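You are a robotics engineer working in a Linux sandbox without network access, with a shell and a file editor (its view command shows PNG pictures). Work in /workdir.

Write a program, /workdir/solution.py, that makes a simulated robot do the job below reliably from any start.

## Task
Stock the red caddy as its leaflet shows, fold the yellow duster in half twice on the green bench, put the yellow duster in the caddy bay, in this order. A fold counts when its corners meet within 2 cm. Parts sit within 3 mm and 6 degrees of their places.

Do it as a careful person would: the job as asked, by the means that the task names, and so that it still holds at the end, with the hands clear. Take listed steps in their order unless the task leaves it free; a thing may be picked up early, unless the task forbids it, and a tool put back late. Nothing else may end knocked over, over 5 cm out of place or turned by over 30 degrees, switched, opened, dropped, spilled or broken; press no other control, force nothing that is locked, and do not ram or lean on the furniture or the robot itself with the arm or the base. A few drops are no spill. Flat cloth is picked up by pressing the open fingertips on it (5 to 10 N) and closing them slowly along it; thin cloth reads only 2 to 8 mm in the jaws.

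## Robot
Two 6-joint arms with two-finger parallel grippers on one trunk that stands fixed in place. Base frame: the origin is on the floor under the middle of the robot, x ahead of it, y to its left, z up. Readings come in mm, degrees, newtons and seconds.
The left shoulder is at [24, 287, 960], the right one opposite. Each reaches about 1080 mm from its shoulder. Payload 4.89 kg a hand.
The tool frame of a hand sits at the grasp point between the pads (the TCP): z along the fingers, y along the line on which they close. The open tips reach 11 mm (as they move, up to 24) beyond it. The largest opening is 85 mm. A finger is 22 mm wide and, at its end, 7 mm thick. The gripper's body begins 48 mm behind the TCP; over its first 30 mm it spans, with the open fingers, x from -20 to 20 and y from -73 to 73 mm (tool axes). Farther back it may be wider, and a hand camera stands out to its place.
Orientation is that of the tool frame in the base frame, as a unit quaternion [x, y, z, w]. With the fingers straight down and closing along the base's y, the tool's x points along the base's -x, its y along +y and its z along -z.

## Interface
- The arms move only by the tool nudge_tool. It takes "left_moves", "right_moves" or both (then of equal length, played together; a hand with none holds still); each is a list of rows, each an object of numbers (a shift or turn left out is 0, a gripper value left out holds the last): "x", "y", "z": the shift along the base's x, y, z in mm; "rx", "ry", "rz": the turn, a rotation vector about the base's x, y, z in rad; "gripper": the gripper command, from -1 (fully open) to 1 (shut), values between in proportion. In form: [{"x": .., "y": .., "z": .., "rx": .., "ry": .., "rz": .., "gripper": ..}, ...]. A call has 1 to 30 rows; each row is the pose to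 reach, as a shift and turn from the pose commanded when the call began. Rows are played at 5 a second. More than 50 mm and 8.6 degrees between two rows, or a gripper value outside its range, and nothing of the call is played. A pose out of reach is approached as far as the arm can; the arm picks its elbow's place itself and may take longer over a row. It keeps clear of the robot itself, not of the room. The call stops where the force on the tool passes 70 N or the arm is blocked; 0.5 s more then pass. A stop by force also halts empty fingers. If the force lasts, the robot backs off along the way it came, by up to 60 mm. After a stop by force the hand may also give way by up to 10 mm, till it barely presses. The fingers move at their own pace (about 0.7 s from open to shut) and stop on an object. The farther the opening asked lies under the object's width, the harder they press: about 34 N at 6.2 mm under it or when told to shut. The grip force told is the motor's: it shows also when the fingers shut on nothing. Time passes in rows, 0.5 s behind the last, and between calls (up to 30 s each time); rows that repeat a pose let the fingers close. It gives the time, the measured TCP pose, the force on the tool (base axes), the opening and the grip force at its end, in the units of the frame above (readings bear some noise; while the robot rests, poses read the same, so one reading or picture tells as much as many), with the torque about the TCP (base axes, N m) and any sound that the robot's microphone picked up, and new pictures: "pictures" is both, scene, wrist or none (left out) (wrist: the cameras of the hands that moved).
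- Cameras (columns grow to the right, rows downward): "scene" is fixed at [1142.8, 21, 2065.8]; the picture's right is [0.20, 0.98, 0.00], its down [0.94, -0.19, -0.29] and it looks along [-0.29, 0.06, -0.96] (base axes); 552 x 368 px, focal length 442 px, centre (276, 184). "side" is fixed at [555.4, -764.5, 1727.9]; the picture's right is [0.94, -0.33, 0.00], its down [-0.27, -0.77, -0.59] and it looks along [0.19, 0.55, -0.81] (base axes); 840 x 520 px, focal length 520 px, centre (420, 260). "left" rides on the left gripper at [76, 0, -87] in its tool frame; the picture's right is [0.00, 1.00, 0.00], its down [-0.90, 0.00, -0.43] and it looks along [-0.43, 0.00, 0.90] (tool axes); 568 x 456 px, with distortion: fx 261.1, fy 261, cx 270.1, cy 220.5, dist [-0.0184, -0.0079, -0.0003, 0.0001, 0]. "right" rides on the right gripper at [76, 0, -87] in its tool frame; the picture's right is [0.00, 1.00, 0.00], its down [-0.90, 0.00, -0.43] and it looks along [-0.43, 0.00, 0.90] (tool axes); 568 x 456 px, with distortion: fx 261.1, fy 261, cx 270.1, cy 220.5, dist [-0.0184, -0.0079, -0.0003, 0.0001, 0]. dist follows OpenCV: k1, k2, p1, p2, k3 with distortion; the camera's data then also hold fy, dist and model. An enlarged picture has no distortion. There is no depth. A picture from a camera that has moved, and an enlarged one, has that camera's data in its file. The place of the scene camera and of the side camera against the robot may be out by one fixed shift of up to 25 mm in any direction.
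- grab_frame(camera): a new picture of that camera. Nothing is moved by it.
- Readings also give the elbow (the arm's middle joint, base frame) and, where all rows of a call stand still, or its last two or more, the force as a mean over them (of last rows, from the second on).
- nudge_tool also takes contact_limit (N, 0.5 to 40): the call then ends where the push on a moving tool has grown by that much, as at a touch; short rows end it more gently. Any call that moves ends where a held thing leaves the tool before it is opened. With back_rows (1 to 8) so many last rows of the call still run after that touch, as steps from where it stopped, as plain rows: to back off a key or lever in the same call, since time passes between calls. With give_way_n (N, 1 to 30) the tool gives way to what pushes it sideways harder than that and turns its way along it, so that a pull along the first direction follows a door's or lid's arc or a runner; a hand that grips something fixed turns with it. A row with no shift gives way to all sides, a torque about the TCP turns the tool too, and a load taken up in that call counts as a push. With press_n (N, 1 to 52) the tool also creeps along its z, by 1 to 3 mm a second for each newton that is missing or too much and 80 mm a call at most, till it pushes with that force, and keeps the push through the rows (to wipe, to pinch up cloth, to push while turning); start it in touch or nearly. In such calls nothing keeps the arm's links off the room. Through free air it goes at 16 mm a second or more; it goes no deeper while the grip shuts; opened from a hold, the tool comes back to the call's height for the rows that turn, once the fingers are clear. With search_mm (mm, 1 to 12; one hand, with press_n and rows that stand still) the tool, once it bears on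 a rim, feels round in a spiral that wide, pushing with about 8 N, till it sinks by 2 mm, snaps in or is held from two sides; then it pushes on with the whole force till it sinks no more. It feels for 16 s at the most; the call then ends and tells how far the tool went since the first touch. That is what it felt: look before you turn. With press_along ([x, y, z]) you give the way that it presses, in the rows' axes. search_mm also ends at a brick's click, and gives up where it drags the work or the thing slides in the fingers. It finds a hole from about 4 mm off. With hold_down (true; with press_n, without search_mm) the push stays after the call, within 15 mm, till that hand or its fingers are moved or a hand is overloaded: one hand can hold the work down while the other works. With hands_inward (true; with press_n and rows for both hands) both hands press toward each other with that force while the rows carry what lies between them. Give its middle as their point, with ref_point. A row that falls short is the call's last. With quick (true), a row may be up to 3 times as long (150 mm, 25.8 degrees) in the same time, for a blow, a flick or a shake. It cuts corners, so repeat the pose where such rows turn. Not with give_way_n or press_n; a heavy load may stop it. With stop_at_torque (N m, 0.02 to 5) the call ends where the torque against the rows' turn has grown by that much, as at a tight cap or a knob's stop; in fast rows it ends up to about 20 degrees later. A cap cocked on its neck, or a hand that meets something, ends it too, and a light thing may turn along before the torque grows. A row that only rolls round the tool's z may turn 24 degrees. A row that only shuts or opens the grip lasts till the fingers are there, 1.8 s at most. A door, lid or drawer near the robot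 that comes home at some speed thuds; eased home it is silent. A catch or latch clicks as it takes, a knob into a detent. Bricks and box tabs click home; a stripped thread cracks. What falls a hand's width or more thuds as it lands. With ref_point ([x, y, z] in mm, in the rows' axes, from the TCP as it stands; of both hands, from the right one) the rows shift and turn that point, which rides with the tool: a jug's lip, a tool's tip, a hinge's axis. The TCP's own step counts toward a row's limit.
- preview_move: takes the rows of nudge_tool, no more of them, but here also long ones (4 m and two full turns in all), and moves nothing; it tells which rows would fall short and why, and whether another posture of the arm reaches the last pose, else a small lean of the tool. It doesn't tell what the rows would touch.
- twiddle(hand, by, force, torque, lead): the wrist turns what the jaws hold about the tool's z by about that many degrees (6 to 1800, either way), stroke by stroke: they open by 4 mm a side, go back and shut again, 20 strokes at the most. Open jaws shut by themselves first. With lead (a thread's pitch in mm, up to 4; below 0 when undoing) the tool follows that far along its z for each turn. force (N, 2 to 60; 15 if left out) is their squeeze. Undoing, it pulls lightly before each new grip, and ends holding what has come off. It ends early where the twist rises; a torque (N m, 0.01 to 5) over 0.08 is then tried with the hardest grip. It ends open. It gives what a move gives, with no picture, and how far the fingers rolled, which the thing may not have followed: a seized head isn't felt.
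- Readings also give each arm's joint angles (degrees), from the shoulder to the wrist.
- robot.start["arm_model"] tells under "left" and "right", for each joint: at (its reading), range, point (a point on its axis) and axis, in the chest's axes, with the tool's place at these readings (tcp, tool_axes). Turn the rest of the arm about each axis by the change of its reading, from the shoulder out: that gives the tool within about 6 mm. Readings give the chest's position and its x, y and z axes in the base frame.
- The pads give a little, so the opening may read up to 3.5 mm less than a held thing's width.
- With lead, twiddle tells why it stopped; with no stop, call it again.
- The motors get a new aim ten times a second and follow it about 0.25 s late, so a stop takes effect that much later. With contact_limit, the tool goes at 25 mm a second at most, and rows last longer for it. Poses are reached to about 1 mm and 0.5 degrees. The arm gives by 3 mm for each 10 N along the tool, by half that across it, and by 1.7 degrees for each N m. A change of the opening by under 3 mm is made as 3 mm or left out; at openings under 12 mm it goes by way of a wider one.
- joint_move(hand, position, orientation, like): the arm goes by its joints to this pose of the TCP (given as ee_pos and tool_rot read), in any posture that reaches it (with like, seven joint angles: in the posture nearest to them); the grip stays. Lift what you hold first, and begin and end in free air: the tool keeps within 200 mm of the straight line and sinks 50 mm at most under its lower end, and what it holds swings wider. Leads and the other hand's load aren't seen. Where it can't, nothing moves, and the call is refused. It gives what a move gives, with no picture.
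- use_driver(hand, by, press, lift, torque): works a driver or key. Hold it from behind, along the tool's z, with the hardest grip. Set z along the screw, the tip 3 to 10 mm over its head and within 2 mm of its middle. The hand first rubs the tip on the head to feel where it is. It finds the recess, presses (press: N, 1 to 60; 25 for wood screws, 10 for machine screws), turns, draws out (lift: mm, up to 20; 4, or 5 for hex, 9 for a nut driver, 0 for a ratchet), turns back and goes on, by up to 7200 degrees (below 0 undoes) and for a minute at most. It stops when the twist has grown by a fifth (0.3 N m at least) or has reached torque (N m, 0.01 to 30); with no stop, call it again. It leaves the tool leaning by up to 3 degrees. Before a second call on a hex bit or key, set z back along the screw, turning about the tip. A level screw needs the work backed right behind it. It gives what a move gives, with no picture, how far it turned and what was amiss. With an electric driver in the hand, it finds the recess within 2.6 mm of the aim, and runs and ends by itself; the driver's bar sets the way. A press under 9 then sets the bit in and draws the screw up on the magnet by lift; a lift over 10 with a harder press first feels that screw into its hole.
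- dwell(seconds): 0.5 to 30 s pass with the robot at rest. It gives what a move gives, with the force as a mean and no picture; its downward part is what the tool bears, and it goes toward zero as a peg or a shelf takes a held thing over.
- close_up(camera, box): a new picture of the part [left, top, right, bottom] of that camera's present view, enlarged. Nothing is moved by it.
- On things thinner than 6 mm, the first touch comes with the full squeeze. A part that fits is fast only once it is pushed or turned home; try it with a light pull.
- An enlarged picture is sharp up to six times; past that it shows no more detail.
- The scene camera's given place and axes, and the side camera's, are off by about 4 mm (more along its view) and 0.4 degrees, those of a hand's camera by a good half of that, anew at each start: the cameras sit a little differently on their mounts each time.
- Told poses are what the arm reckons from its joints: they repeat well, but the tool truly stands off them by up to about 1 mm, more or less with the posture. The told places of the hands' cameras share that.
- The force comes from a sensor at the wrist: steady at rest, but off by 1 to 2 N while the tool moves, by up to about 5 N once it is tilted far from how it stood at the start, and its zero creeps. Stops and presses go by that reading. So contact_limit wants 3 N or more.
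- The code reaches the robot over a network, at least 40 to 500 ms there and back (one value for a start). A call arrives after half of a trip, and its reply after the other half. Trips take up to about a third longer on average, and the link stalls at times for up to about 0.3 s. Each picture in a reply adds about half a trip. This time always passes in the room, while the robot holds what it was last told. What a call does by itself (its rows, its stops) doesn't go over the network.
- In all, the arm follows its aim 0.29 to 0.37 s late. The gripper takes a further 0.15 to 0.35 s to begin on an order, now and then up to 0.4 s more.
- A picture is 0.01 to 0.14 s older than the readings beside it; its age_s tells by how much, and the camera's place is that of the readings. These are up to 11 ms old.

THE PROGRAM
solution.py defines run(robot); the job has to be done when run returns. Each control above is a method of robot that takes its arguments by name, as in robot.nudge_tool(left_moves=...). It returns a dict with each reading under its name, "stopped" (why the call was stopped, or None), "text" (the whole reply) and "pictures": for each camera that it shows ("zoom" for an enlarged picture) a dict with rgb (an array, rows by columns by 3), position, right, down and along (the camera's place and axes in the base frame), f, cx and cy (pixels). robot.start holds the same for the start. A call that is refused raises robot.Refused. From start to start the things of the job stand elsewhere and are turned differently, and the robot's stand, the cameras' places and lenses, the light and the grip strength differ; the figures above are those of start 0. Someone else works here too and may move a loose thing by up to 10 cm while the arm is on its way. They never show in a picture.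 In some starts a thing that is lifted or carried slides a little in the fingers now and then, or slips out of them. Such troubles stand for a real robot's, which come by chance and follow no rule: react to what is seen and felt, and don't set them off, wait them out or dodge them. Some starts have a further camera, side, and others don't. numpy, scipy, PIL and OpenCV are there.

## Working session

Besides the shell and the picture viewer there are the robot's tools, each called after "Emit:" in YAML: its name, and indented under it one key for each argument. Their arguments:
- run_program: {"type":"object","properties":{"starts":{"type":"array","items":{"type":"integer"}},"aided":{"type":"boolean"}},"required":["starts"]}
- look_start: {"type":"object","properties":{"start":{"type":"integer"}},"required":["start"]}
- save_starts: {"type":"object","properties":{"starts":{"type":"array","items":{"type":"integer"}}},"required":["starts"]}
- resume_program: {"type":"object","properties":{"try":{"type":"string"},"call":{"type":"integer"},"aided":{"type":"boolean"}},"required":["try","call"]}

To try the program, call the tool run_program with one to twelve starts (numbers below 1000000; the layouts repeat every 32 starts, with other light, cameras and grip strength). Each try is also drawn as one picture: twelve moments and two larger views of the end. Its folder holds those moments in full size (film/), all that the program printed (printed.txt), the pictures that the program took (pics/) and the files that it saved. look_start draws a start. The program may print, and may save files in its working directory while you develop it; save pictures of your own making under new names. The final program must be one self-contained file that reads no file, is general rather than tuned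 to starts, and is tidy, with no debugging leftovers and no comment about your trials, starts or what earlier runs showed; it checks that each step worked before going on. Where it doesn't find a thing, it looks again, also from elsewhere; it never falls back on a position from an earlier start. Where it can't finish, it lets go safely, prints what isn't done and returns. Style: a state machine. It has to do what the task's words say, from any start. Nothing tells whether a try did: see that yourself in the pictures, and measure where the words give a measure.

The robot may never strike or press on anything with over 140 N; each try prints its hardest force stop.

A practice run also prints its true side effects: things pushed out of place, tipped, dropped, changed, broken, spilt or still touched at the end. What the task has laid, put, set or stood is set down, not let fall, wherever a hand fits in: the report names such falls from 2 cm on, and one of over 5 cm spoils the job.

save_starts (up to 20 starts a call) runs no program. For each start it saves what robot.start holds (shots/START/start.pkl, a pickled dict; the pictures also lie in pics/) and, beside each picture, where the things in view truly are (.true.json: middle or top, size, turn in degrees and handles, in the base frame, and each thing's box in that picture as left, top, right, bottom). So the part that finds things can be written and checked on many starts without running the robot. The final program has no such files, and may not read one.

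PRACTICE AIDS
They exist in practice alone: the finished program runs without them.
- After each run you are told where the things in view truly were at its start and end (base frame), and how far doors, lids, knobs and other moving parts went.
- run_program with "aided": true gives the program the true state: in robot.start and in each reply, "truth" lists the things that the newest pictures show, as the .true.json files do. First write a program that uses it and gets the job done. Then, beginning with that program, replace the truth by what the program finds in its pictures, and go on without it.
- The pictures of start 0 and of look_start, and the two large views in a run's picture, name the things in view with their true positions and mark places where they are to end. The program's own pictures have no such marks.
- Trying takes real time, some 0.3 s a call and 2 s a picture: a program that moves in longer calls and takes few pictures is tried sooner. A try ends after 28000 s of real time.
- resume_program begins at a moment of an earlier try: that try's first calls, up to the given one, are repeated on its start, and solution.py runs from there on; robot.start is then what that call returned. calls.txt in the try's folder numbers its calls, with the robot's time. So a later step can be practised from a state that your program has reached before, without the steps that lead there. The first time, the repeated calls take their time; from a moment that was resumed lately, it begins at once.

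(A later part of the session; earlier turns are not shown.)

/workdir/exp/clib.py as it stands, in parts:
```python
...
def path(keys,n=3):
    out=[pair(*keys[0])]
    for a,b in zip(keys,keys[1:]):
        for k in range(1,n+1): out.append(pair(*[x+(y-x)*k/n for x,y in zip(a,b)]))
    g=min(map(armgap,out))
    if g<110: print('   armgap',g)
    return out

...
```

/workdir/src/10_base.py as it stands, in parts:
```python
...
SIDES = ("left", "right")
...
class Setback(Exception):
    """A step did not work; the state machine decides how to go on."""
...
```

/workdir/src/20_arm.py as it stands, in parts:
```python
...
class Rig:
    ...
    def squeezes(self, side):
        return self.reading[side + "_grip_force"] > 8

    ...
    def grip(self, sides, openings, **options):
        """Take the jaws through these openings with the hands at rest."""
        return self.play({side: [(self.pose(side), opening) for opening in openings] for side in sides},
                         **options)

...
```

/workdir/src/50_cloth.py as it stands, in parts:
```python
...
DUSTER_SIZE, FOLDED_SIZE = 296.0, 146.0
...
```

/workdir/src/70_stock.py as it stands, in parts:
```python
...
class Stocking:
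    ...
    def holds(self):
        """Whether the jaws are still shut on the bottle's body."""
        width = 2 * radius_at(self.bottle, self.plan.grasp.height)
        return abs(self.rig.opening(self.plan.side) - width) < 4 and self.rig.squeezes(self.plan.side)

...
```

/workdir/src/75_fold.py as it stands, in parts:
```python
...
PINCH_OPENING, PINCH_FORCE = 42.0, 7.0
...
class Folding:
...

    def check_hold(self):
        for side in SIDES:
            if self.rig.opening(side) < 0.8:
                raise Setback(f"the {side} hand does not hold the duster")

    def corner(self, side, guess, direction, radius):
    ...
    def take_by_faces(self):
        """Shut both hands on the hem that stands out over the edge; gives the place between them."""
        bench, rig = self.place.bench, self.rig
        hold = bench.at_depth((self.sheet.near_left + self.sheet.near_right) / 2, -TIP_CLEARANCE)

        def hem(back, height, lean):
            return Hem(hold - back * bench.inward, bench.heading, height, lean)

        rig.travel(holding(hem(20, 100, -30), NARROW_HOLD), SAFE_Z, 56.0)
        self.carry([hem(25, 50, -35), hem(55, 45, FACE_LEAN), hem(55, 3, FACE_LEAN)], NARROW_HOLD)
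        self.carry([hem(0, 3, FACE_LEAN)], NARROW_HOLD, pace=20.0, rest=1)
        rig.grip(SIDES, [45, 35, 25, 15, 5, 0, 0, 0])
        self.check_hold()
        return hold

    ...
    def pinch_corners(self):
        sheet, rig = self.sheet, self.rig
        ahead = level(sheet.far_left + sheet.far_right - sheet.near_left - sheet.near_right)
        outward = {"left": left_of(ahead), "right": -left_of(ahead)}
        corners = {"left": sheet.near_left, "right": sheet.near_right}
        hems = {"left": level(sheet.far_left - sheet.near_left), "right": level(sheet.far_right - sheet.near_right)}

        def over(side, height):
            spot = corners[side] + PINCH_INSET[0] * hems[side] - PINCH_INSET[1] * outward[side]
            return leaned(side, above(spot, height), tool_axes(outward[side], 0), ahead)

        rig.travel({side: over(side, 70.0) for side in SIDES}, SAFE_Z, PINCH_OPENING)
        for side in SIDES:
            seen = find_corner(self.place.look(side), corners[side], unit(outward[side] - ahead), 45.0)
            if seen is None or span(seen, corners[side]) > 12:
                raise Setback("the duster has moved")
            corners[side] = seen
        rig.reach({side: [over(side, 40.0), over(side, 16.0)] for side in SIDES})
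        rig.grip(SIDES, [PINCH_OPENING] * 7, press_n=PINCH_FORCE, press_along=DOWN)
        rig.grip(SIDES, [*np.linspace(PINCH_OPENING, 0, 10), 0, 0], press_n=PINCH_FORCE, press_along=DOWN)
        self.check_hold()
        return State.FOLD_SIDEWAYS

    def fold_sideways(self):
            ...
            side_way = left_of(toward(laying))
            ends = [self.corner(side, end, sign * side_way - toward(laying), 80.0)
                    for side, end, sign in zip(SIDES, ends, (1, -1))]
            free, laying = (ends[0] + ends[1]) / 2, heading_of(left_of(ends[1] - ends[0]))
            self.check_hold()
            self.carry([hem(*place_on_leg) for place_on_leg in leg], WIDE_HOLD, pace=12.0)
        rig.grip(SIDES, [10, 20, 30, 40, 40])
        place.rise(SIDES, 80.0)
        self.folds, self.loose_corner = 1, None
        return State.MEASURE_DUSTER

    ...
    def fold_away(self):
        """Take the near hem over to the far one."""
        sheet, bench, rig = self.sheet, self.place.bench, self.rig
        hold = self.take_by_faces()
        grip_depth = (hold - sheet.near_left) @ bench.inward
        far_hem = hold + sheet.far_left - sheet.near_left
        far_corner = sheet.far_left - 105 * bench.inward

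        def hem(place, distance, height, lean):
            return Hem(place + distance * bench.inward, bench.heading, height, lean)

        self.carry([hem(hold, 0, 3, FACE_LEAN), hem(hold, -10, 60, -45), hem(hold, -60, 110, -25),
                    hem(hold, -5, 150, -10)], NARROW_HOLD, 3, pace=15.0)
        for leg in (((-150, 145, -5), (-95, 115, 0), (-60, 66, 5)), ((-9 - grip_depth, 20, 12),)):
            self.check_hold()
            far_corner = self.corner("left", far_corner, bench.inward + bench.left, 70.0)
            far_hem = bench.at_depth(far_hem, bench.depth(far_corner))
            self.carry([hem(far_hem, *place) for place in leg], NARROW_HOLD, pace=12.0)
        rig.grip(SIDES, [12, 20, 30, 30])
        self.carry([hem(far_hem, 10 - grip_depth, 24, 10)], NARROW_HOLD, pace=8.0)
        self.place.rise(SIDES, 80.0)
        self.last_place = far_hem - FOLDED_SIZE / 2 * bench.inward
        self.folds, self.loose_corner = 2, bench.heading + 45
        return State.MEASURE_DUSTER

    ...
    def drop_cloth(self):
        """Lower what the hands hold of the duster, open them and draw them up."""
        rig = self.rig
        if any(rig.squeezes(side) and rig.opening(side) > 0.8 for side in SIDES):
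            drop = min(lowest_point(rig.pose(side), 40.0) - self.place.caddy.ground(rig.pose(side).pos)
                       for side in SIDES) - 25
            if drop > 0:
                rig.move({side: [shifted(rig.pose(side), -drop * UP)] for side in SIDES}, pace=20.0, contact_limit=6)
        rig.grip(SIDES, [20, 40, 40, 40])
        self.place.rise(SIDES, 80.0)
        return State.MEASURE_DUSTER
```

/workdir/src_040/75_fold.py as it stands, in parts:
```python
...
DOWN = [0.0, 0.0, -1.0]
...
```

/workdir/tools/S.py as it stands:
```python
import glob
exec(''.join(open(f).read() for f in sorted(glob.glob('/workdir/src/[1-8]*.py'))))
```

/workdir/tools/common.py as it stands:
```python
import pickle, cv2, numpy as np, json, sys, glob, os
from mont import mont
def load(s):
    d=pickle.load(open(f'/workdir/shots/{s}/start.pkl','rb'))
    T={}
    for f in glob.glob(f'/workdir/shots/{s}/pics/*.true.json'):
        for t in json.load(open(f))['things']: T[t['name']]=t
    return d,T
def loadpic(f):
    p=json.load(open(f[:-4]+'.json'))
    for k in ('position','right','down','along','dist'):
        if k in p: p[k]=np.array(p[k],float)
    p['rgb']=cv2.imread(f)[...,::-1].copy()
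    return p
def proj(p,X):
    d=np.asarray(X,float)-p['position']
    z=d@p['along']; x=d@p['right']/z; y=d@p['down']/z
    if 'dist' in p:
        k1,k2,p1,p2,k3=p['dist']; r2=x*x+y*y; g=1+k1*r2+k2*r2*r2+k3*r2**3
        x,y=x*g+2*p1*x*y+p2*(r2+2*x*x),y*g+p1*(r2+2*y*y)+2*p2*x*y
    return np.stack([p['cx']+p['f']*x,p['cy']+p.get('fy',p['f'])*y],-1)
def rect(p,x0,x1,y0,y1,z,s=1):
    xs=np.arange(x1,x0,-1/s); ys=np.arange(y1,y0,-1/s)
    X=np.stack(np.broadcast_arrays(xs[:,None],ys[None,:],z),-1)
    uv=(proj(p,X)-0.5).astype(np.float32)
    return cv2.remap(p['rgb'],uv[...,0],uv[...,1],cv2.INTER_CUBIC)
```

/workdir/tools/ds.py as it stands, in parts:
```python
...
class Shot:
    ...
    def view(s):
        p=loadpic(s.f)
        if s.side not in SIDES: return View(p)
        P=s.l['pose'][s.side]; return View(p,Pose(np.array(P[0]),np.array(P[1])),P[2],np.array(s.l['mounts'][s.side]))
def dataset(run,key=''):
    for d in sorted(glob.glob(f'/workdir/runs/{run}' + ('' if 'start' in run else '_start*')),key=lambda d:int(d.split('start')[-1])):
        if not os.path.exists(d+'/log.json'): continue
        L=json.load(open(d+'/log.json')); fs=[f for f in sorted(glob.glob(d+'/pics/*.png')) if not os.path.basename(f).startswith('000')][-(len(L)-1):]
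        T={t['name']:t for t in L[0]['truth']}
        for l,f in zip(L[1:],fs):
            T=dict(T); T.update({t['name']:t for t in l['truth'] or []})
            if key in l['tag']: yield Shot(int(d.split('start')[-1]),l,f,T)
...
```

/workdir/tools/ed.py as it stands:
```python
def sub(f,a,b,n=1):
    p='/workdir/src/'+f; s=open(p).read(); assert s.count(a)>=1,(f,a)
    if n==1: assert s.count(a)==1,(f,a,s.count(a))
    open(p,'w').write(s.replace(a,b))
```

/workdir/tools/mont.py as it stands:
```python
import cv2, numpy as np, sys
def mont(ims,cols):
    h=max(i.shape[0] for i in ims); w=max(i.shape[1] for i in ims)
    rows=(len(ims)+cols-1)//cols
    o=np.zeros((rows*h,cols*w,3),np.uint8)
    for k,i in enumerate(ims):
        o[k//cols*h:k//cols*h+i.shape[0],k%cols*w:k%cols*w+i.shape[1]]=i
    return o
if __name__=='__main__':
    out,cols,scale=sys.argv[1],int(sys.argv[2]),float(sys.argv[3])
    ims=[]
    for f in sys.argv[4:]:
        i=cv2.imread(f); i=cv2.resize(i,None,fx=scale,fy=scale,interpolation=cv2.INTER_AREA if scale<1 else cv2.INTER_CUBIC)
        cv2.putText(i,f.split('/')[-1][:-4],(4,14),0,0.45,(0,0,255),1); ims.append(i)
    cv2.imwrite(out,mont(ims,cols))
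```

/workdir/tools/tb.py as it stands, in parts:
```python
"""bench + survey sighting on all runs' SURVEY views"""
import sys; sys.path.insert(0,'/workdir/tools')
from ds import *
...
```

Emit:
run_program:
  starts: [45,64,65,67,70,71,72,74,75,76]
  aided: true

```text
start 45: the program ran to its end; ended at 507 s after 192 calls; force stops 0; side effects: none; picture: runs/047_start45/film.png
truly, at the start (base frame, mm): oil dropper middle [657.0, -283.0, 791.0], turned -70.0 degrees; thread locker middle [637.0, 39.0, 775.0], turned 67.0 degrees; grease pot middle [649.0, -44.0, 767.0], turned -12.0 degrees; sealant stick middle [734.0, -420.0, 777.0], turned -27.0 degrees; leak tester middle [727.0, 25.0, 787.0], turned 44.0 degrees; graphite puffer middle [621.0, 144.0, 778.0], turned -22.0 degrees; yellow duster middle [802.0, 275.0, 742.0], its own corners [[630.0, 374.0, 741.0], [684.0, 121.0, 741.0], [975.0, 160.0, 741.0], [916.0, 449.0, 741.0]], 94% lying open; green bench top [946.0, 110.0, 740.0], turned -90.0 degrees; caddy bay top [823.0, -190.0, 744.0], turned -90.0 degrees; red caddy middle [856.0, -190.0, 753.0], turned -90.0 degrees
truly, at the end (base frame, mm): oil dropper middle [966.0, -66.0, 795.0], turned 106.0 degrees; thread locker middle [965.0, -112.0, 779.0], turned -58.0 degrees; grease pot middle [966.0, -160.0, 771.0], turned -157.0 degrees; sealant stick middle [965.0, -213.0, 781.0], turned -114.0 degrees; leak tester middle [964.0, -263.0, 791.0], turned 60.0 degrees; graphite puffer middle [964.0, -315.0, 782.0], turned 1.0 degrees; yellow duster middle [831.0, -194.0, 748.0], its own corners [[761.0, -120.0, 746.0], [763.0, -121.0, 752.0], [763.0, -126.0, 754.0], [759.0, -125.0, 745.0]], 27% lying open; green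 bench top [946.0, 110.0, 740.0], turned -90.0 degrees; caddy bay top [823.0, -190.0, 744.0], turned -90.0 degrees
The job is done.

start 64: the program ran to its end; ended at 509 s after 185 calls; force stops 0; side effects: none; picture: runs/047_start64/film.png
truly, at the start (base frame, mm): oil dropper middle [701.0, -442.0, 791.0], turned 124.0 degrees; thread locker middle [804.0, -11.0, 775.0], turned -23.0 degrees; grease pot middle [663.0, -286.0, 767.0], turned -109.0 degrees; sealant stick middle [640.0, -454.0, 777.0], turned 31.0 degrees; leak tester middle [668.0, -77.0, 787.0], turned -7.0 degrees; graphite puffer middle [641.0, -187.0, 778.0], turned 154.0 degrees; yellow duster middle [830.0, 210.0, 742.0], its own corners [[649.0, 293.0, 741.0], [727.0, 46.0, 741.0], [1013.0, 112.0, 741.0], [927.0, 395.0, 741.0]], 94% lying open; green bench top [946.0, 60.0, 740.0], turned -90.0 degrees; caddy bay top [824.0, -240.0, 744.0], turned -90.0 degrees; red caddy middle [856.0, -240.0, 753.0], turned -90.0 degrees
truly, at the end (base frame, mm): oil dropper middle [965.0, -116.0, 795.0], turned -12.0 degrees; thread locker middle [965.0, -159.0, 779.0], turned 26.0 degrees; grease pot middle [965.0, -209.0, 771.0], turned 123.0 degrees; sealant stick middle [965.0, -261.0, 781.0], turned 171.0 degrees; leak tester middle [965.0, -311.0, 791.0], turned -143.0 degrees; graphite puffer middle [965.0, -364.0, 782.0], turned 50.0 degrees; yellow duster middle [827.0, -242.0, 749.0], its own corners [[759.0, -170.0, 747.0], [762.0, -169.0, 752.0], [762.0, -172.0, 753.0], [760.0, -171.0, 745.0]], 25% lying open; green bench top [946.0, 60.0, 740.0], turned -90.0 degrees; caddy bay top [824.0, -240.0, 744.0], turned -90.0 degrees
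The job is done.

start 65: the program ran to its end; ended at 621 s after 257 calls; force stops 0; side effects: none; picture: runs/047_start65/film.png
truly, at the start (base frame, mm): oil dropper middle [651.0, -362.0, 791.0], turned 179.0 degrees; thread locker middle [700.0, -504.0, 775.0], turned -95.0 degrees; grease pot middle [637.0, -297.0, 767.0], turned 36.0 degrees; sealant stick middle [646.0, -193.0, 777.0], turned -109.0 degrees; leak tester middle [667.0, -126.0, 787.0], turned -121.0 degrees; graphite puffer middle [781.0, -60.0, 778.0], turned 75.0 degrees; yellow duster middle [806.0, 171.0, 742.0], its own corners [[628.0, 260.0, 741.0], [697.0, 10.0, 741.0], [986.0, 66.0, 741.0], [909.0, 351.0, 741.0]], 94% lying open; green bench top [946.0, 10.0, 740.0], turned -90.0 degrees; caddy bay top [823.0, -290.0, 744.0], turned -90.0 degrees; red caddy middle [856.0, -290.0, 753.0], turned -90.0 degrees
truly, at the end (base frame, mm): oil dropper middle [964.0, -166.0, 795.0], turned 67.0 degrees; thread locker middle [964.0, -211.0, 779.0], turned -175.0 degrees; grease pot middle [965.0, -260.0, 771.0], turned -25.0 degrees; sealant stick middle [964.0, -313.0, 781.0], turned -53.0 degrees; leak tester middle [964.0, -362.0, 791.0], turned 98.0 degrees; graphite puffer middle [964.0, -415.0, 782.0], turned 178.0 degrees; yellow duster middle [825.0, -250.0, 750.0], its own corners [[767.0, -175.0, 749.0], [761.0, -175.0, 757.0], [758.0, -181.0, 757.0], [764.0, -178.0, 746.0]], 26% lying open; green bench top [946.0, 10.0, 740.0], turned -90.0 degrees; caddy bay top [823.0, -290.0, 744.0], turned -90.0 degrees
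CARRY: stopped in row 22 (right hand): the held thing left the tool; the commanded pose is now the measured one
LOWER: the graphite puffer did not go down to its place
STOW: stopped in row 8 (left hand): the held thing left the tool; the commanded pose is now the measured one
The job is done.

start 67: the program ran to its end; ended at 451 s after 189 calls; force stops 0; side effects: none; picture: runs/047_start67/film.png
truly, at the start (base frame, mm): oil dropper middle [745.0, -437.0, 791.0], turned 178.0 degrees; thread locker middle [623.0, -202.0, 775.0], turned 165.0 degrees; grease pot middle [823.0, -419.0, 767.0], turned 32.0 degrees; sealant stick middle [644.0, -258.0, 777.0], turned -150.0 degrees; leak tester middle [686.0, 4.0, 787.0], turned -146.0 degrees; graphite puffer middle [644.0, -84.0, 778.0], turned 92.0 degrees; yellow duster middle [808.0, 284.0, 742.0], its own corners [[701.0, 452.0, 741.0], [632.0, 202.0, 741.0], [908.0, 101.0, 741.0], [990.0, 386.0, 741.0]], 94% lying open; green bench top [946.0, 110.0, 740.0], turned -90.0 degrees; caddy bay top [823.0, -190.0, 744.0], turned -90.0 degrees; red caddy middle [856.0, -190.0, 753.0], turned -90.0 degrees
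truly, at the end (base frame, mm): oil dropper middle [965.0, -67.0, 795.0], turned 50.0 degrees; thread locker middle [966.0, -111.0, 779.0], turned 21.0 degrees; grease pot middle [965.0, -160.0, 771.0], turned -80.0 degrees; sealant stick middle [964.0, -212.0, 781.0], turned 114.0 degrees; leak tester middle [964.0, -263.0, 791.0], turned 71.0 degrees; graphite puffer middle [965.0, -316.0, 782.0], turned -28.0 degrees; yellow duster middle [828.0, -193.0, 750.0], its own corners [[765.0, -118.0, 750.0], [764.0, -120.0, 751.0], [763.0, -125.0, 753.0], [764.0, -121.0, 745.0]], 26% lying open; green bench top [946.0, 110.0, 740.0], turned -90.0 degrees; caddy bay top [823.0, -190.0, 744.0], turned -90.0 degrees
The job is done.

start 70: the program ran to its end; ended at 607 s after 237 calls; force stops 0; side effects: none; picture: runs/047_start70/film.png
truly, at the start (base frame, mm): oil dropper middle [774.0, -410.0, 791.0], turned 138.0 degrees; thread locker middle [624.0, -311.0, 775.0], turned -6.0 degrees; grease pot middle [644.0, -390.0, 767.0], turned -153.0 degrees; sealant stick middle [649.0, -188.0, 777.0], turned -80.0 degrees; leak tester middle [663.0, -128.0, 787.0], turned -118.0 degrees; graphite puffer middle [645.0, -11.0, 778.0], turned 109.0 degrees; yellow duster middle [830.0, 257.0, 742.0], its own corners [[687.0, 395.0, 741.0], [678.0, 136.0, 741.0], [970.0, 103.0, 741.0], [983.0, 398.0, 741.0]], 94% lying open; green bench top [946.0, 110.0, 740.0], turned -90.0 degrees; caddy bay top [823.0, -190.0, 744.0], turned -90.0 degrees
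truly, at the end (base frame, mm): oil dropper middle [964.0, -68.0, 795.0], turned 65.0 degrees; thread locker middle [964.0, -112.0, 779.0], turned -108.0 degrees; grease pot middle [965.0, -161.0, 771.0], turned 88.0 degrees; sealant stick middle [964.0, -213.0, 781.0], turned -35.0 degrees; leak tester middle [964.0, -264.0, 791.0], turned 107.0 degrees; graphite puffer middle [964.0, -317.0, 782.0], turned -19.0 degrees; yellow duster middle [827.0, -192.0, 749.0], its own corners [[766.0, -118.0, 746.0], [762.0, -119.0, 751.0], [760.0, -121.0, 751.0], [763.0, -119.0, 745.0]], 25% lying open; green bench top [946.0, 110.0, 740.0], turned -90.0 degrees; caddy bay top [823.0, -192.0, 744.0], turned -90.0 degrees
CARRY: stopped in row 9 (right hand): the held thing left the tool; the commanded pose is now the measured one
CARRY: stopped in row 5 (right hand): the held thing left the tool; the commanded pose is now the measured one
The job is done.

start 71: the program ran to its end; ended at 529 s after 215 calls; force stops 0; side effects: none; picture: runs/047_start71/film.png
truly, at the start (base frame, mm): oil dropper middle [682.0, -394.0, 791.0], turned 53.0 degrees; thread locker middle [803.0, -400.0, 775.0], turned -12.0 degrees; grease pot middle [644.0, -156.0, 767.0], turned -156.0 degrees; sealant stick middle [668.0, -246.0, 777.0], turned -62.0 degrees; leak tester middle [710.0, 5.0, 787.0], turned -36.0 degrees; graphite puffer middle [632.0, -39.0, 778.0], turned 117.0 degrees; yellow duster middle [828.0, 277.0, 742.0], its own corners [[671.0, 399.0, 741.0], [690.0, 140.0, 741.0], [984.0, 139.0, 741.0], [964.0, 434.0, 741.0]], 94% lying open; green bench top [946.0, 110.0, 740.0], turned -90.0 degrees; caddy bay top [823.0, -190.0, 744.0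], turned -90.0 degrees
truly, at the end (base frame, mm): oil dropper middle [964.0, -67.0, 795.0], turned -83.0 degrees; thread locker middle [966.0, -111.0, 779.0], turned -93.0 degrees; grease pot middle [966.0, -161.0, 771.0], turned 60.0 degrees; sealant stick middle [965.0, -213.0, 781.0], turned -180.0 degrees; leak tester middle [965.0, -263.0, 791.0], turned -20.0 degrees; graphite puffer middle [965.0, -315.0, 782.0], turned -8.0 degrees; yellow duster middle [830.0, -189.0, 748.0], its own corners [[756.0, -119.0, 747.0], [759.0, -118.0, 751.0], [757.0, -126.0, 754.0], [756.0, -120.0, 745.0]], 27% lying open; green bench top [946.0, 110.0, 740.0], turned -90.0 degrees; caddy bay top [824.0, -190.0, 744.0], turned -90.0 degrees
CARRY: stopped in row 10 (right hand): the held thing left the tool; the commanded pose is now the measured one
The job is done.

start 72: the program ran to its end; ended at 553 s after 210 calls; force stops 0; side effects: none; picture: runs/047_start72/film.png
truly, at the start (base frame, mm): oil dropper middle [656.0, -161.0, 791.0], turned 121.0 degrees; thread locker middle [698.0, -36.0, 775.0], turned 41.0 degrees; grease pot middle [687.0, -467.0, 767.0], turned -90.0 degrees; sealant stick middle [767.0, -35.0, 777.0], turned 159.0 degrees; leak tester middle [640.0, -67.0, 787.0], turned -16.0 degrees; graphite puffer middle [661.0, -322.0, 778.0], turned 147.0 degrees; yellow duster middle [822.0, 217.0, 742.0], its own corners [[636.0, 288.0, 741.0], [729.0, 46.0, 741.0], [1011.0, 130.0, 741.0], [907.0, 407.0, 741.0]], 94% lying open; green bench top [946.0, 60.0, 740.0], turned -90.0 degrees; caddy bay top [823.0, -240.0, 744.0], turned -90.0 degrees; red caddy middle [856.0, -240.0, 753.0], turned -90.0 degrees
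truly, at the end (base frame, mm): oil dropper middle [964.0, -116.0, 795.0], turned -40.0 degrees; thread locker middle [964.0, -161.0, 779.0], turned 0.0 degrees; grease pot middle [964.0, -211.0, 771.0], turned 158.0 degrees; sealant stick middle [965.0, -263.0, 781.0], turned -154.0 degrees; leak tester middle [964.0, -313.0, 791.0], turned -158.0 degrees; graphite puffer middle [965.0, -366.0, 782.0], turned 51.0 degrees; yellow duster middle [829.0, -241.0, 749.0], its own corners [[762.0, -165.0, 746.0], [760.0, -172.0, 751.0], [759.0, -175.0, 752.0], [761.0, -167.0, 745.0]], 26% lying open; green bench top [946.0, 60.0, 740.0], turned -90.0 degrees; caddy bay top [823.0, -240.0, 744.0], turned -90.0 degrees
CARRY: the thread locker has slipped
The job is done.

start 74: the program ran to its end; ended at 551 s after 226 calls; force stops 0; side effects: none; picture: runs/047_start74/film.png
truly, at the start (base frame, mm): oil dropper middle [650.0, -168.0, 791.0], turned -102.0 degrees; thread locker middle [719.0, 102.0, 775.0], turned 103.0 degrees; grease pot middle [650.0, -72.0, 767.0], turned -100.0 degrees; sealant stick middle [773.0, -341.0, 777.0], turned -165.0 degrees; leak tester middle [641.0, 123.0, 787.0], turned -80.0 degrees; graphite puffer middle [811.0, 146.0, 778.0], turned 82.0 degrees; yellow duster middle [804.0, 351.0, 742.0], its own corners [[620.0, 426.0, 741.0], [708.0, 182.0, 741.0], [992.0, 260.0, 741.0], [893.0, 539.0, 741.0]], 94% lying open; green bench top [946.0, 210.0, 740.0], turned -90.0 degrees; caddy bay top [823.0, -90.0, 744.0], turned -90.0 degrees; red caddy middle [856.0, -90.0, 753.0], turned -90.0 degrees
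truly, at the end (base frame, mm): oil dropper middle [964.0, 34.0, 795.0], turned -39.0 degrees; thread locker middle [966.0, -10.0, 779.0], turned 39.0 degrees; grease pot middle [964.0, -61.0, 771.0], turned 116.0 degrees; sealant stick middle [965.0, -113.0, 781.0], turned 106.0 degrees; leak tester middle [965.0, -163.0, 791.0], turned -72.0 degrees; graphite puffer middle [965.0, -215.0, 782.0], turned 107.0 degrees; yellow duster middle [828.0, -89.0, 748.0], its own corners [[759.0, -16.0, 746.0], [757.0, -23.0, 752.0], [755.0, -25.0, 753.0], [755.0, -21.0, 745.0]], 27% lying open; green bench top [946.0, 210.0, 740.0], turned -90.0 degrees; caddy bay top [824.0, -90.0, 744.0], turned -90.0 degrees
CARRY: stopped in row 9 (right hand): the held thing left the tool; the commanded pose is now the measured one
The job is done.

start 75: the program ran to its end; ended at 510 s after 201 calls; force stops 0; side effects: none; picture: runs/047_start75/film.png
truly, at the start (base frame, mm): oil dropper middle [605.0, -408.0, 791.0], turned -19.0 degrees; thread locker middle [670.0, -238.0, 775.0], turned 4.0 degrees; grease pot middle [655.0, -124.0, 767.0], turned -74.0 degrees; sealant stick middle [821.0, -413.0, 777.0], turned -82.0 degrees; leak tester middle [856.0, 55.0, 787.0], turned -13.0 degrees; graphite puffer middle [638.0, -3.0, 778.0], turned 104.0 degrees; yellow duster middle [805.0, 256.0, 742.0], its own corners [[627.0, 345.0, 741.0], [696.0, 95.0, 741.0], [985.0, 151.0, 741.0], [908.0, 437.0, 741.0]], 94% lying open; green bench top [946.0, 110.0, 740.0], turned -90.0 degrees; caddy bay top [823.0, -190.0, 744.0], turned -90.0 degrees
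truly, at the end (base frame, mm): oil dropper middle [964.0, -67.0, 795.0], turned -147.0 degrees; thread locker middle [964.0, -111.0, 779.0], turned -101.0 degrees; grease pot middle [964.0, -161.0, 771.0], turned 142.0 degrees; sealant stick middle [964.0, -213.0, 781.0], turned -154.0 degrees; leak tester middle [964.0, -263.0, 791.0], turned 3.0 degrees; graphite puffer middle [964.0, -315.0, 782.0], turned -24.0 degrees; yellow duster middle [827.0, -191.0, 748.0], its own corners [[758.0, -118.0, 746.0], [758.0, -119.0, 752.0], [756.0, -124.0, 754.0], [752.0, -124.0, 745.0]], 26% lying open; green bench top [946.0, 110.0, 740.0], turned -90.0 degrees; caddy bay top [823.0, -190.0, 744.0], turned -90.0 degrees
The job is done.

start 76: the program ran to its end; ended at 451 s after 192 calls; force stops 0; side effects: none; picture: runs/047_start76/film.png
truly, at the start (base frame, mm): oil dropper middle [723.0, -447.0, 791.0], turned 35.0 degrees; thread locker middle [789.0, -9.0, 775.0], turned -115.0 degrees; grease pot middle [666.0, -167.0, 767.0], turned 101.0 degrees; sealant stick middle [668.0, -265.0, 777.0], turned 166.0 degrees; leak tester middle [809.0, 53.0, 787.0], turned 88.0 degrees; graphite puffer middle [659.0, -91.0, 778.0], turned 161.0 degrees; yellow duster middle [810.0, 206.0, 742.0], its own corners [[652.0, 326.0, 741.0], [673.0, 69.0, 741.0], [966.0, 69.0, 741.0], [945.0, 364.0, 741.0]], 93% lying open; green bench top [946.0, 110.0, 740.0], turned -90.0 degrees; caddy bay top [823.0, -190.0, 744.0], turned -90.0 degrees; red caddy middle [856.0, -190.0, 753.0], turned -90.0 degrees
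truly, at the end (base frame, mm): oil dropper middle [966.0, -66.0, 795.0], turned -92.0 degrees; thread locker middle [965.0, -111.0, 779.0], turned -75.0 degrees; grease pot middle [965.0, -161.0, 771.0], turned -11.0 degrees; sealant stick middle [966.0, -213.0, 781.0], turned 70.0 degrees; leak tester middle [965.0, -263.0, 791.0], turned 103.0 degrees; graphite puffer middle [965.0, -316.0, 782.0], turned 41.0 degrees; yellow duster middle [825.0, -189.0, 747.0], its own corners [[748.0, -122.0, 746.0], [753.0, -121.0, 751.0], [754.0, -127.0, 752.0], [745.0, -124.0, 745.0]], 27% lying open; green bench top [946.0, 110.0, 740.0], turned -90.0 degrees; caddy bay top [823.0, -190.0, 744.0], turned -90.0 degrees
The job is done.
```

```bash
cd /workdir; python3 tools/cl.py 047; python3 tools/sum.py 047 | cut -c1-420; grep -A40 "FOLD_AWAY" runs/047_start65/notes.txt | cut -c1-230; tail -42 runs/047_start65/calls.txt | cut -c1-160
```

```text
 45 F1 0,-6 5,-8 a a | F2 1,3 0,6 -5,6 <11> a a a | c3 -6 | END 2,5 4,4 4,-1 <10>
 64 F1 0,-7 5,-9 a a | F2 -1,3 1,-1 -2,0 <8> a a a | c3 -14 | END -1,1 2,2 2,-1 <8>
 65 !! stopped in row 22 (right hand): the hel !! the graphite puffer did not go down to  F1 0,-8 5,-8 a a | F2 1,0 1,0 -3,1 <9> a a a !! stopped in row 8 (left hand): the held  a a | c3 -15 | END 3,3 -3,3 -6,-3 <13>
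 67 F1 -3,1 5,-8 a a | F2 1,3 -1,4 -6,4 <13> a a a | c3 -10 | END 1,3 0,1 -1,-4 <9>
 70 !! stopped in row 9 (right hand): the held !! stopped in row 5 (right hand): the held F1 2,-11 7,-8 a a | F2 1,-1 -1,-1 -2,-1 <7> a a a | c3 -14 | END 3,1 -1,0 -3,-2 <8>
 71 !! stopped in row 10 (right hand): the hel F1 0,-8 4,-8 a a a | F2 -1,4 1,1 -7,3 <12> a a a | c3 -11 | END 0,1 3,2 1,-6 <11>
 72 !! the thread locker has slipped F1 2,-9 7,-6 a a | F2 2,0 -5,3 -7,2 <12> a a | c3 -14 | END 1,2 -1,-5 -2,-8 <12>
 74 !! stopped in row 9 (right hand): the held F1 2,-7 7,-7 a a | F2 3,1 -5,5 -6,5 <12> a a a | c3 -12 | END 4,5 2,-2 0,-4 <12>
 75 F1 1,-7 5,-7 a a | F2 3,0 2,2 -1,2 <8> a a a | c3 -12 | END 6,6 6,5 4,0 <10>
 76 F1 0,-7 6,-8 a a | F2 1,-1 1,-4 -4,-5 <10> a a a | c3 -15 | END 3,2 8,3 9,-3 <12>
047_start45 search[it sank and bears agai] F1<7 11> a a F2<11> a a a END<10>
047_start64 F1<9 11> a a F2<8> a a a END<8>
047_start65 !! r 22 (right hand): the held thing left the too NEAR(greas err [-0.8 0.2 0.3] tilt 0 axis [0.0, 0.0, ) search[    stop 294.2 ['press] !! the graphite puffer did not go down to its place NEAR(graph err [-0.8 -0.3 -0.2] tilt 0 axis [0.0, 0.0) F1<9 10> a a F2<9> a a a !! r 8 (left hand): the held thing left the tool; a a END<13>
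047_start67 F1<11 11> a a F2<13> a a a END<9>
047_start70 !! r 9 (right hand): the held thing left the tool NEAR(oil d err [-1.7 1.1 0. ] tilt 90 axis [-0.72, 0.) search[    stop 175.3 ['press] !! r 5 (right hand): the held thing left the tool NEAR(greas err [-1.3 -0.2 0.5] tilt 0 axis [0.0, 0.0,) F1<11 12> a a F2<7> a a a END<8>
047_start71 search[it sank and bears agai] !! r 10 (right hand): the held thing left the too NEAR(seala err [0.7 1.3 0.3] tilt 0 axis [0.0, 0.0, 1) F1<9 10> a a a F2<12> a a a END<11>
047_start72 !! the thread locker has slipped NEAR(threa err [-1. -0.4 -0.2] tilt 0 axis [0.0, 0.0,) F1<10 10> a a F2<12> a a END<12>
047_start74 !! r 9 (right hand): the held thing left the tool NEAR(oil d err [-1.5 0.1 0. ] tilt 90 axis [-1.0, -0.) search[it sank and bears agai] F1<8 12> a a F2<12> a a a END<12>
047_start75 F1<8 9> a a F2<8> a a a END<10>
047_start76 F1<9 11> a a F2<10> a a a END<12>
 485  56s 55 FOLD_AWAY 
 492   4s 56 MEASURE_DUSTER 625,216 623,66 772,65 772,213 hd -0.6 148 x 150 fill 1.05 || 768,212,3 768,212,7 764,213,9 767,212,1 top 13 | 2 5 | 4 9 7 6
 504  20s 56 ALIGN 
 509   3s 57 MEASURE_DUSTER 587,207 586,62 736,60 734,209 hd 0.1 149 x 147 fill 1.06 || 584,204,1 584,205,7 583,201,9 585,204,0 top 12 | 1 5 | 6 10 9 7
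 519  11s 57 ALIGN 
 523   3s 58 MEASURE_DUSTER 579,205 582,60 729,60 726,210 hd 0.9 147 x 148 fill 1.06 || 581,203,-7 577,204,5 577,200,7 582,203,-9 top 12 | 2 4 | 13 17 15 15
 523   0s 58 ALIGN 
    stop 534.8 [] row 4 (left hand): the held thing left the tool; the commanded pose is now the 
    faces [16.6, 15.1]
    stop 536.8 [] row 8 (left hand): the held thing left the tool; the commanded pose is now the 
  !! Setback stopped in row 8 (left hand): the held thing left the tool; the commanded pose is now the measured one
 537  16s 58 STOW 
 540   3s 58 DROP_CLOTH 
 548   5s 59 MEASURE_DUSTER 574,205 576,64 725,66 718,215 hd 2.0 147 x 146 fill 1.07 || 576,205,-14 570,207,-3 569,201,-2 577,204,-15 top 13 | 2 6 | 13 16 14 14
 559  13s 59 ALIGN 
 563   3s 60 MEASURE_DUSTER 580,212 578,67 728,63 728,213 hd -0.6 149 x 147 fill 1.05 || 581,210,-6 578,212,5 577,206,7 582,209,-8 top 12 | 2 6 | 12 16 14 14
 563   0s 60 ALIGN 
    faces [5.8, 5.0]
 606  99s 60 STOW 
 615   5s 61 INSPECT_BAY 580,212 578,67 728,63 728,213 hd -0.6 149 x 147 fill 1.05 || 767,-175,9 761,-175,17 758,-181,17 764,-178,6 top 28 | 5 7 | 10 13 13 12
216 504.5 s nudge_tool
217 509.1 s nudge_tool
218 509.1 s grab_frame
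219 513.5 s nudge_tool
220 514.4 s nudge_tool
221 516.5 s nudge_tool
222 518.0 s nudge_tool
223 519.3 s nudge_tool
224 523.1 s nudge_tool
225 523.1 s grab_frame
226 527.9 s nudge_tool
227 530.0 s nudge_tool
228 531.5 s nudge_tool
229 534.8 s nudge_tool
230 536.8 s nudge_tool
231 539.1 s nudge_tool
232 540.3 s nudge_tool
233 545.0 s nudge_tool
234 547.7 s nudge_tool
235 547.8 s grab_frame
236 551.9 s nudge_tool
237 552.8 s nudge_tool
238 554.9 s nudge_tool
239 557.4 s nudge_tool
240 558.5 s nudge_tool
241 559.4 s nudge_tool
242 563.0 s nudge_tool
243 563.0 s grab_frame
244 568.4 s nudge_tool
245 570.5 s nudge_tool
246 572.0 s nudge_tool
247 585.4 s nudge_tool
248 592.3 s nudge_tool
249 596.2 s nudge_tool
250 601.3 s nudge_tool
251 603.2 s nudge_tool
252 605.0 s nudge_tool
253 606.3 s nudge_tool
254 610.0 s nudge_tool
255 614.6 s nudge_tool
256 614.6 s grab_frame
257 620.5 s nudge_tool
```

View /workdir/runs/047_start65/film.png

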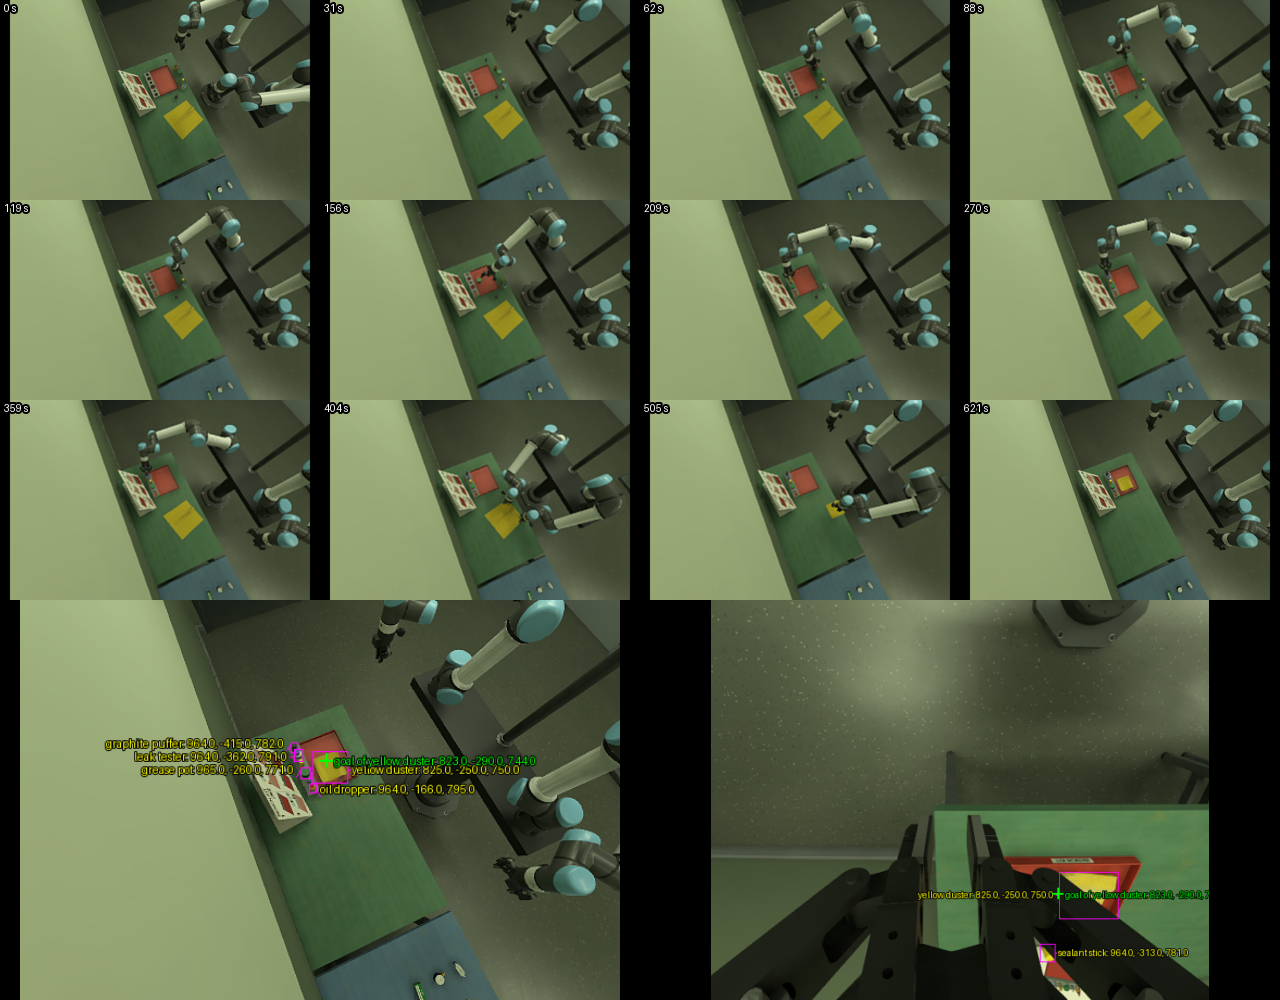

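```bash
cd /workdir; cat > /tmp/e.py <<'EOF'
import sys; sys.path.insert(0,'/workdir/tools')
from ed import sub
sub('75_fold.py','''    def check_hold(self):
        for side in SIDES:
            if self.rig.opening(side) < 0.8:
                raise Setback(f"the {side} hand does not hold the duster")
''','''    def holds(self, side):
        return self.rig.squeezes(side) and self.rig.opening(side) > 0.8

    def check_hold(self):
        for side in SIDES:
            if not self.holds(side):
                raise Setback(f"the {side} hand does not hold the duster")

    def shut_on_cloth(self, step, **options):
        """Close both jaws slowly, and go on if cloth that shifts between them halts the call."""
        for _ in range(3):
            opening = max(map(self.rig.opening, SIDES))
            if not self.rig.grip(SIDES, [*np.arange(opening - step, 0, -step), 0, 0, 0], **options):
                break
        self.check_hold()
''')
sub('75_fold.py','''        rig.grip(SIDES, [45, 35, 25, 15, 5, 0, 0, 0])
        self.check_hold()
''','''        self.shut_on_cloth(10.0)
''')
sub('75_fold.py','''        rig.grip(SIDES, [*np.linspace(PINCH_OPENING, 0, 10), 0, 0], press_n=PINCH_FORCE, press_along=DOWN)
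        self.check_hold()
''','''        self.shut_on_cloth(4.5, press_n=PINCH_FORCE, press_along=DOWN)
''')
sub('75_fold.py','''        if any(rig.squeezes(side) and rig.opening(side) > 0.8 for side in SIDES):
''','''        if any(map(self.holds, SIDES)):
''')
sub('75_fold.py','''        far_corner = sheet.far_left - 105 * bench.inward
''','''        far_corner = sheet.far_left - 105 * bench.inward
        self.loose_corner = bench.heading + 45
''')
sub('75_fold.py','''        self.last_place = far_hem - FOLDED_SIZE / 2 * bench.inward
        self.folds, self.loose_corner = 2, bench.heading + 45
''','''        self.folds, self.last_place = 2, far_hem - FOLDED_SIZE / 2 * bench.inward
''')
sub('75_fold.py','''        self.folds, self.loose_corner = 1, None
''','''        self.folds = 1
''')
EOF
python3 /tmp/e.py; awk 'length>120' src/*.py; ls pics | head -40; ls runs/001* | head; grep -l zoom runs/00*/calls.txt; grep -l close_up runs/*/calls.txt | head; grep -B3 -A8 "294.2" runs/047_start65/notes.txt | cut -c1-200
```

```text
runs/004_start3/calls.txt
runs/006_start3/calls.txt
runs/007_start7/calls.txt
runs/008_start7/calls.txt
runs/009_start7/calls.txt
runs/010_start7/calls.txt
runs/011_start0/calls.txt
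runs/015_start7/calls.txt
 257   5s 32 HOVER graph err [-1.6 -0.8  0. ] tilt 0 axis [0.0, 0.0, 1.0] right (30, 58, 6.0, 20.0) score 13.2
 263   4s 33 GRASP graph err [-1.6 -0.8  0. ] tilt 0 axis [0.0, 0.0, 1.0] w 28.8 off [-185.3  356.5   -3.8] F [0.1, -1.1, 0.6]
 274  10s 33 CARRY graph err [-1.6 -0.8  0. ] tilt 0 axis [0.0, 0.0, 1.0] w 28.4 off [-0.2 -0.5 54.9] F [0.1, -0.3, 0.4]
    stop 294.2 ['press_n', 'press_along', 'search_mm'] None
  !! Setback the graphite puffer did not go down to its place
 294  26s 33 LOWER graph err [-1.6 -0.8  0. ] tilt 0 axis [0.0, 0.0, 1.0] w 28.4 off [ 1.5  2.7 15.3] F [-2.6, -4.1, 9.5]
    stop 303.9 ['contact_limit'] row 10 (right hand): the force on the tool changed by as much as was asked; the
 307  11s 33 LET_GO graph err [-1.6 -0.8  0. ] tilt 0 axis [0.0, 0.0, 1.0] w 41.8 off [-109.9   58.1   94. ] F [-0.2, -0.1, 0.6]
    label graphite puffer 0.23
 329  19s 36 SEARCH_NEARBY graph err [-0.8 -0.3 -0.2] tilt 0 axis [0.0, 0.0, 1.0]
 338   7s 37 HOVER graph err [-1.7  0.3 -0.2] tilt 0 axis [0.0, 0.0, 1.0] right (30, 58, 6.0, 20.0) score 13.2
 347   7s 38 GRASP graph err [-1.7  0.3 -0.2] tilt 0 axis [0.0, 0.0, 1.0] w 28.4 off [-112.7   57.7    0.1] F [0.3, -1.1, -0.1]ls: cannot access 'runs/001*': No such file or directory
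```

```bash
cd /workdir; ls runs/004_start3/pics | head -30; grep -n close_up runs/004_start3/calls.txt runs/006_start3/calls.txt | head; cat shots/3/pics/000_scene.true.json 2>/dev/null | head -c 1500
```

```text
000_left.json
000_left.png
000_right.json
000_right.png
000_scene.json
000_scene.png
000_side.json
000_side.png
001_zoom.json
001_zoom.png
002_zoom.json
002_zoom.png
004_right.json
004_right.png
004_scene.json
004_scene.png
005_zoom.json
005_zoom.png
006_zoom.json
006_zoom.png
007_zoom.json
007_zoom.png
runs/004_start3/calls.txt:1:1 0.1 s close_up
runs/004_start3/calls.txt:2:2 0.3 s close_up
runs/004_start3/calls.txt:5:5 3.5 s close_up
runs/004_start3/calls.txt:6:6 3.7 s close_up
runs/004_start3/calls.txt:7:7 3.9 s close_up
runs/006_start3/calls.txt:2:2 4.2 s close_up
runs/006_start3/calls.txt:3:3 4.3 s close_up
runs/006_start3/calls.txt:4:4 4.6 s close_up
runs/006_start3/calls.txt:5:5 4.8 s close_up
runs/006_start3/calls.txt:6:6 5.0 s close_up
{"time_s": 0.0, "things": [{"name": "oil dropper", "centre": [745.0, -437.0, 791.0], "size": [34.0, 34.0, 102.0], "yaw": 178.0, "tilt": 0, "foot_top_z": [740.0, 842.0], "box": [434, 172, 454, 190]}, {"name": "thread locker", "centre": [623.0, -201.0, 775.0], "size": [19.0, 19.0, 70.0], "yaw": 165.0, "tilt": 0, "foot_top_z": [740.0, 810.0], "box": [361, 227, 371, 238]}, {"name": "grease pot", "centre": [823.0, -419.0, 767.0], "size": [48.0, 48.0, 55.0], "yaw": 32.0, "tilt": 0, "foot_top_z": [740.0, 795.0], "box": [421, 145, 444, 167]}, {"name": "sealant stick", "centre": [644.0, -258.0, 777.0], "size": [24.0, 24.0, 75.0], "yaw": -150.0, "tilt": 0, "foot_top_z": [740.0, 815.0], "box": [379, 214, 394, 229]}, {"name": "leak tester", "centre": [686.0, 4.0, 787.0], "size": [40.0, 40.0, 94.0], "yaw": -146.0, "tilt": 0, "foot_top_z":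 [740.0, 834.0], "box": [280, 205, 296, 225]}, {"name": "graphite puffer", "centre": [644.0, -83.0, 778.0], "size": [29.0, 29.0, 76.0], "yaw": 92.0, "tilt": 0, "foot_top_z": [740.0, 816.0], "box": [316, 219, 329, 235]}, {"name": "yellow duster", "centre": [808.0, 284.0, 742.0], "corners": [[908.0, 101.0, 741.0], [990.0, 386.0, 741.0], [701.0, 452.0, 741.0], [632.0, 202.0, 741.0]], "top_z": 770.0, "own_corners": [[701.0, 452.0, 741.0], [632.0, 202.0, 741.0], [908.0, 101.0, 741.0], [990.0, 386.0, 741.0]], "lies_open": 0.94, "box": [125, 129, 247, 244]}, {"name": "green bench", "top": [946.0, 110.0, 740.0], "size": [1180.0, 680.0], "yaw": -90.0}, {"name": "c
```

```bash
cd /workdir; python3 - <<'EOF'
import sys; sys.path.insert(0,'/workdir/tools')
from ds import *
from mont import mont
ims=[]
for run in ['047_start64','047_start74','046_start66','046_start51']:
    s=list(dataset(run,'INSPECT_RACK'))[0]; v=s.view(); im=cv2.imread(s.f); ims.append(im)
cv2.imwrite('/tmp/m.png',mont(ims,2))
EOF
python3 tools/mont.py /tmp/z.png 2 0.8 runs/004_start3/pics/005_zoom.png runs/004_start3/pics/006_zoom.png
```

```text
(no output)
```

View /tmp/m.png

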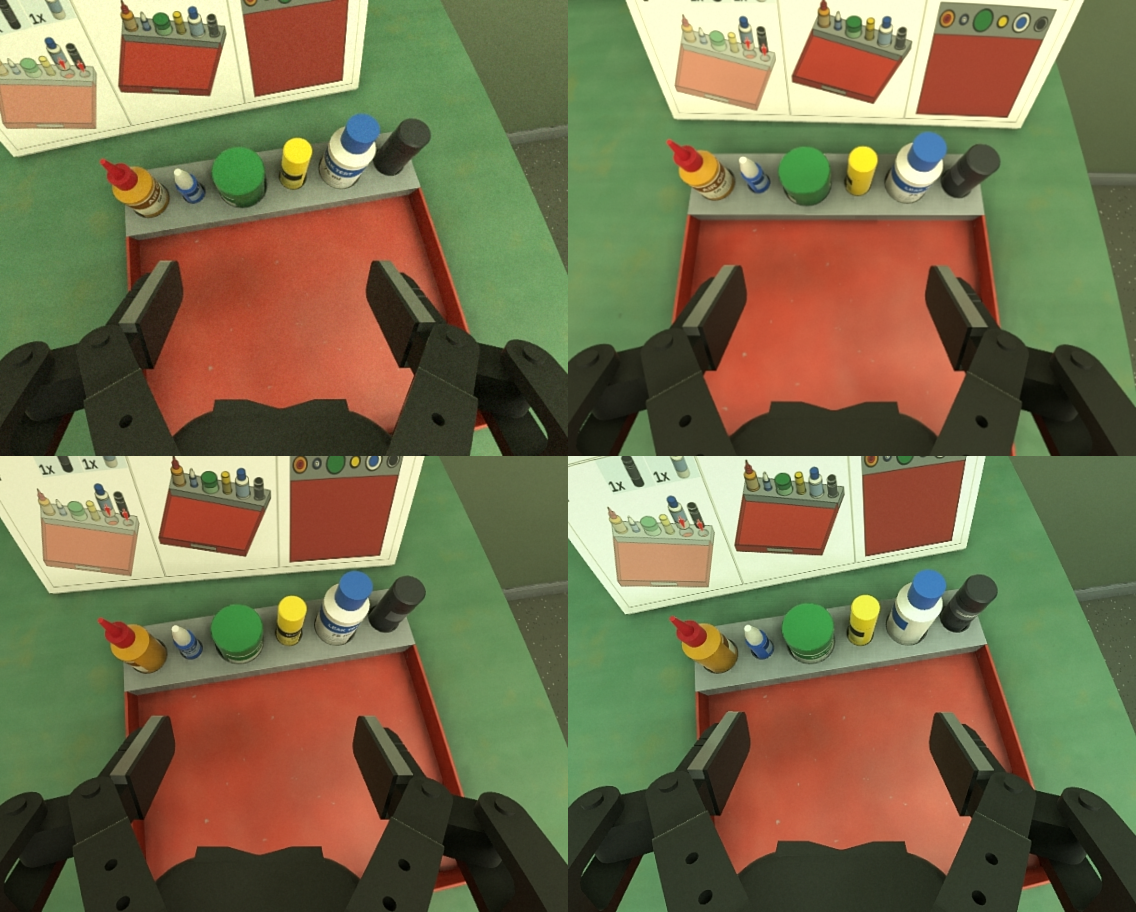

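```bash
cd /workdir; cat tools/res.py; python3 tools/res.py 046_start45:SEARCH_BENCH:2; grep -o "Bench([^)]*)" exp/resume.py
```

```text
"""res.py run_start:STATE[:n] ... -> writes exp/resume.py, prints the calls to resume at"""
import sys
out='\nRESUME={\n'
for a in sys.argv[1:]:
    run,name,*n=a.split(':'); d='/workdir/runs/'+run
    rows=[l.rstrip('\n').split('\t') for l in open(d+'/states.txt')]; r=[r for r in rows if r[0]==name][int(n[0]) if n else 0]
    calls=[l.split() for l in open(d+'/calls.txt')]; c=min(calls,key=lambda c:abs(float(c[1])-float(r[1])))
    print(run,'call',c[0],c[1],r[1]); out+='(%s,%r):(%r,%s),\n'%(r[1],run,name,r[2])
open('/workdir/exp/resume.py','w').write(out+'}\n')
046_start45 call 197 553.0 553.0
Bench([598.0, 0.0, 740.0],-0.0)
```

```bash
cd /workdir; sed -i 's/Bench(\[598.0, 0.0, 740.0\]/Bench([598.0, -489.0, 740.0]/' exp/resume.py; ./mk exp/resume.py exp/dbg.py
```

```text
(no output)
```

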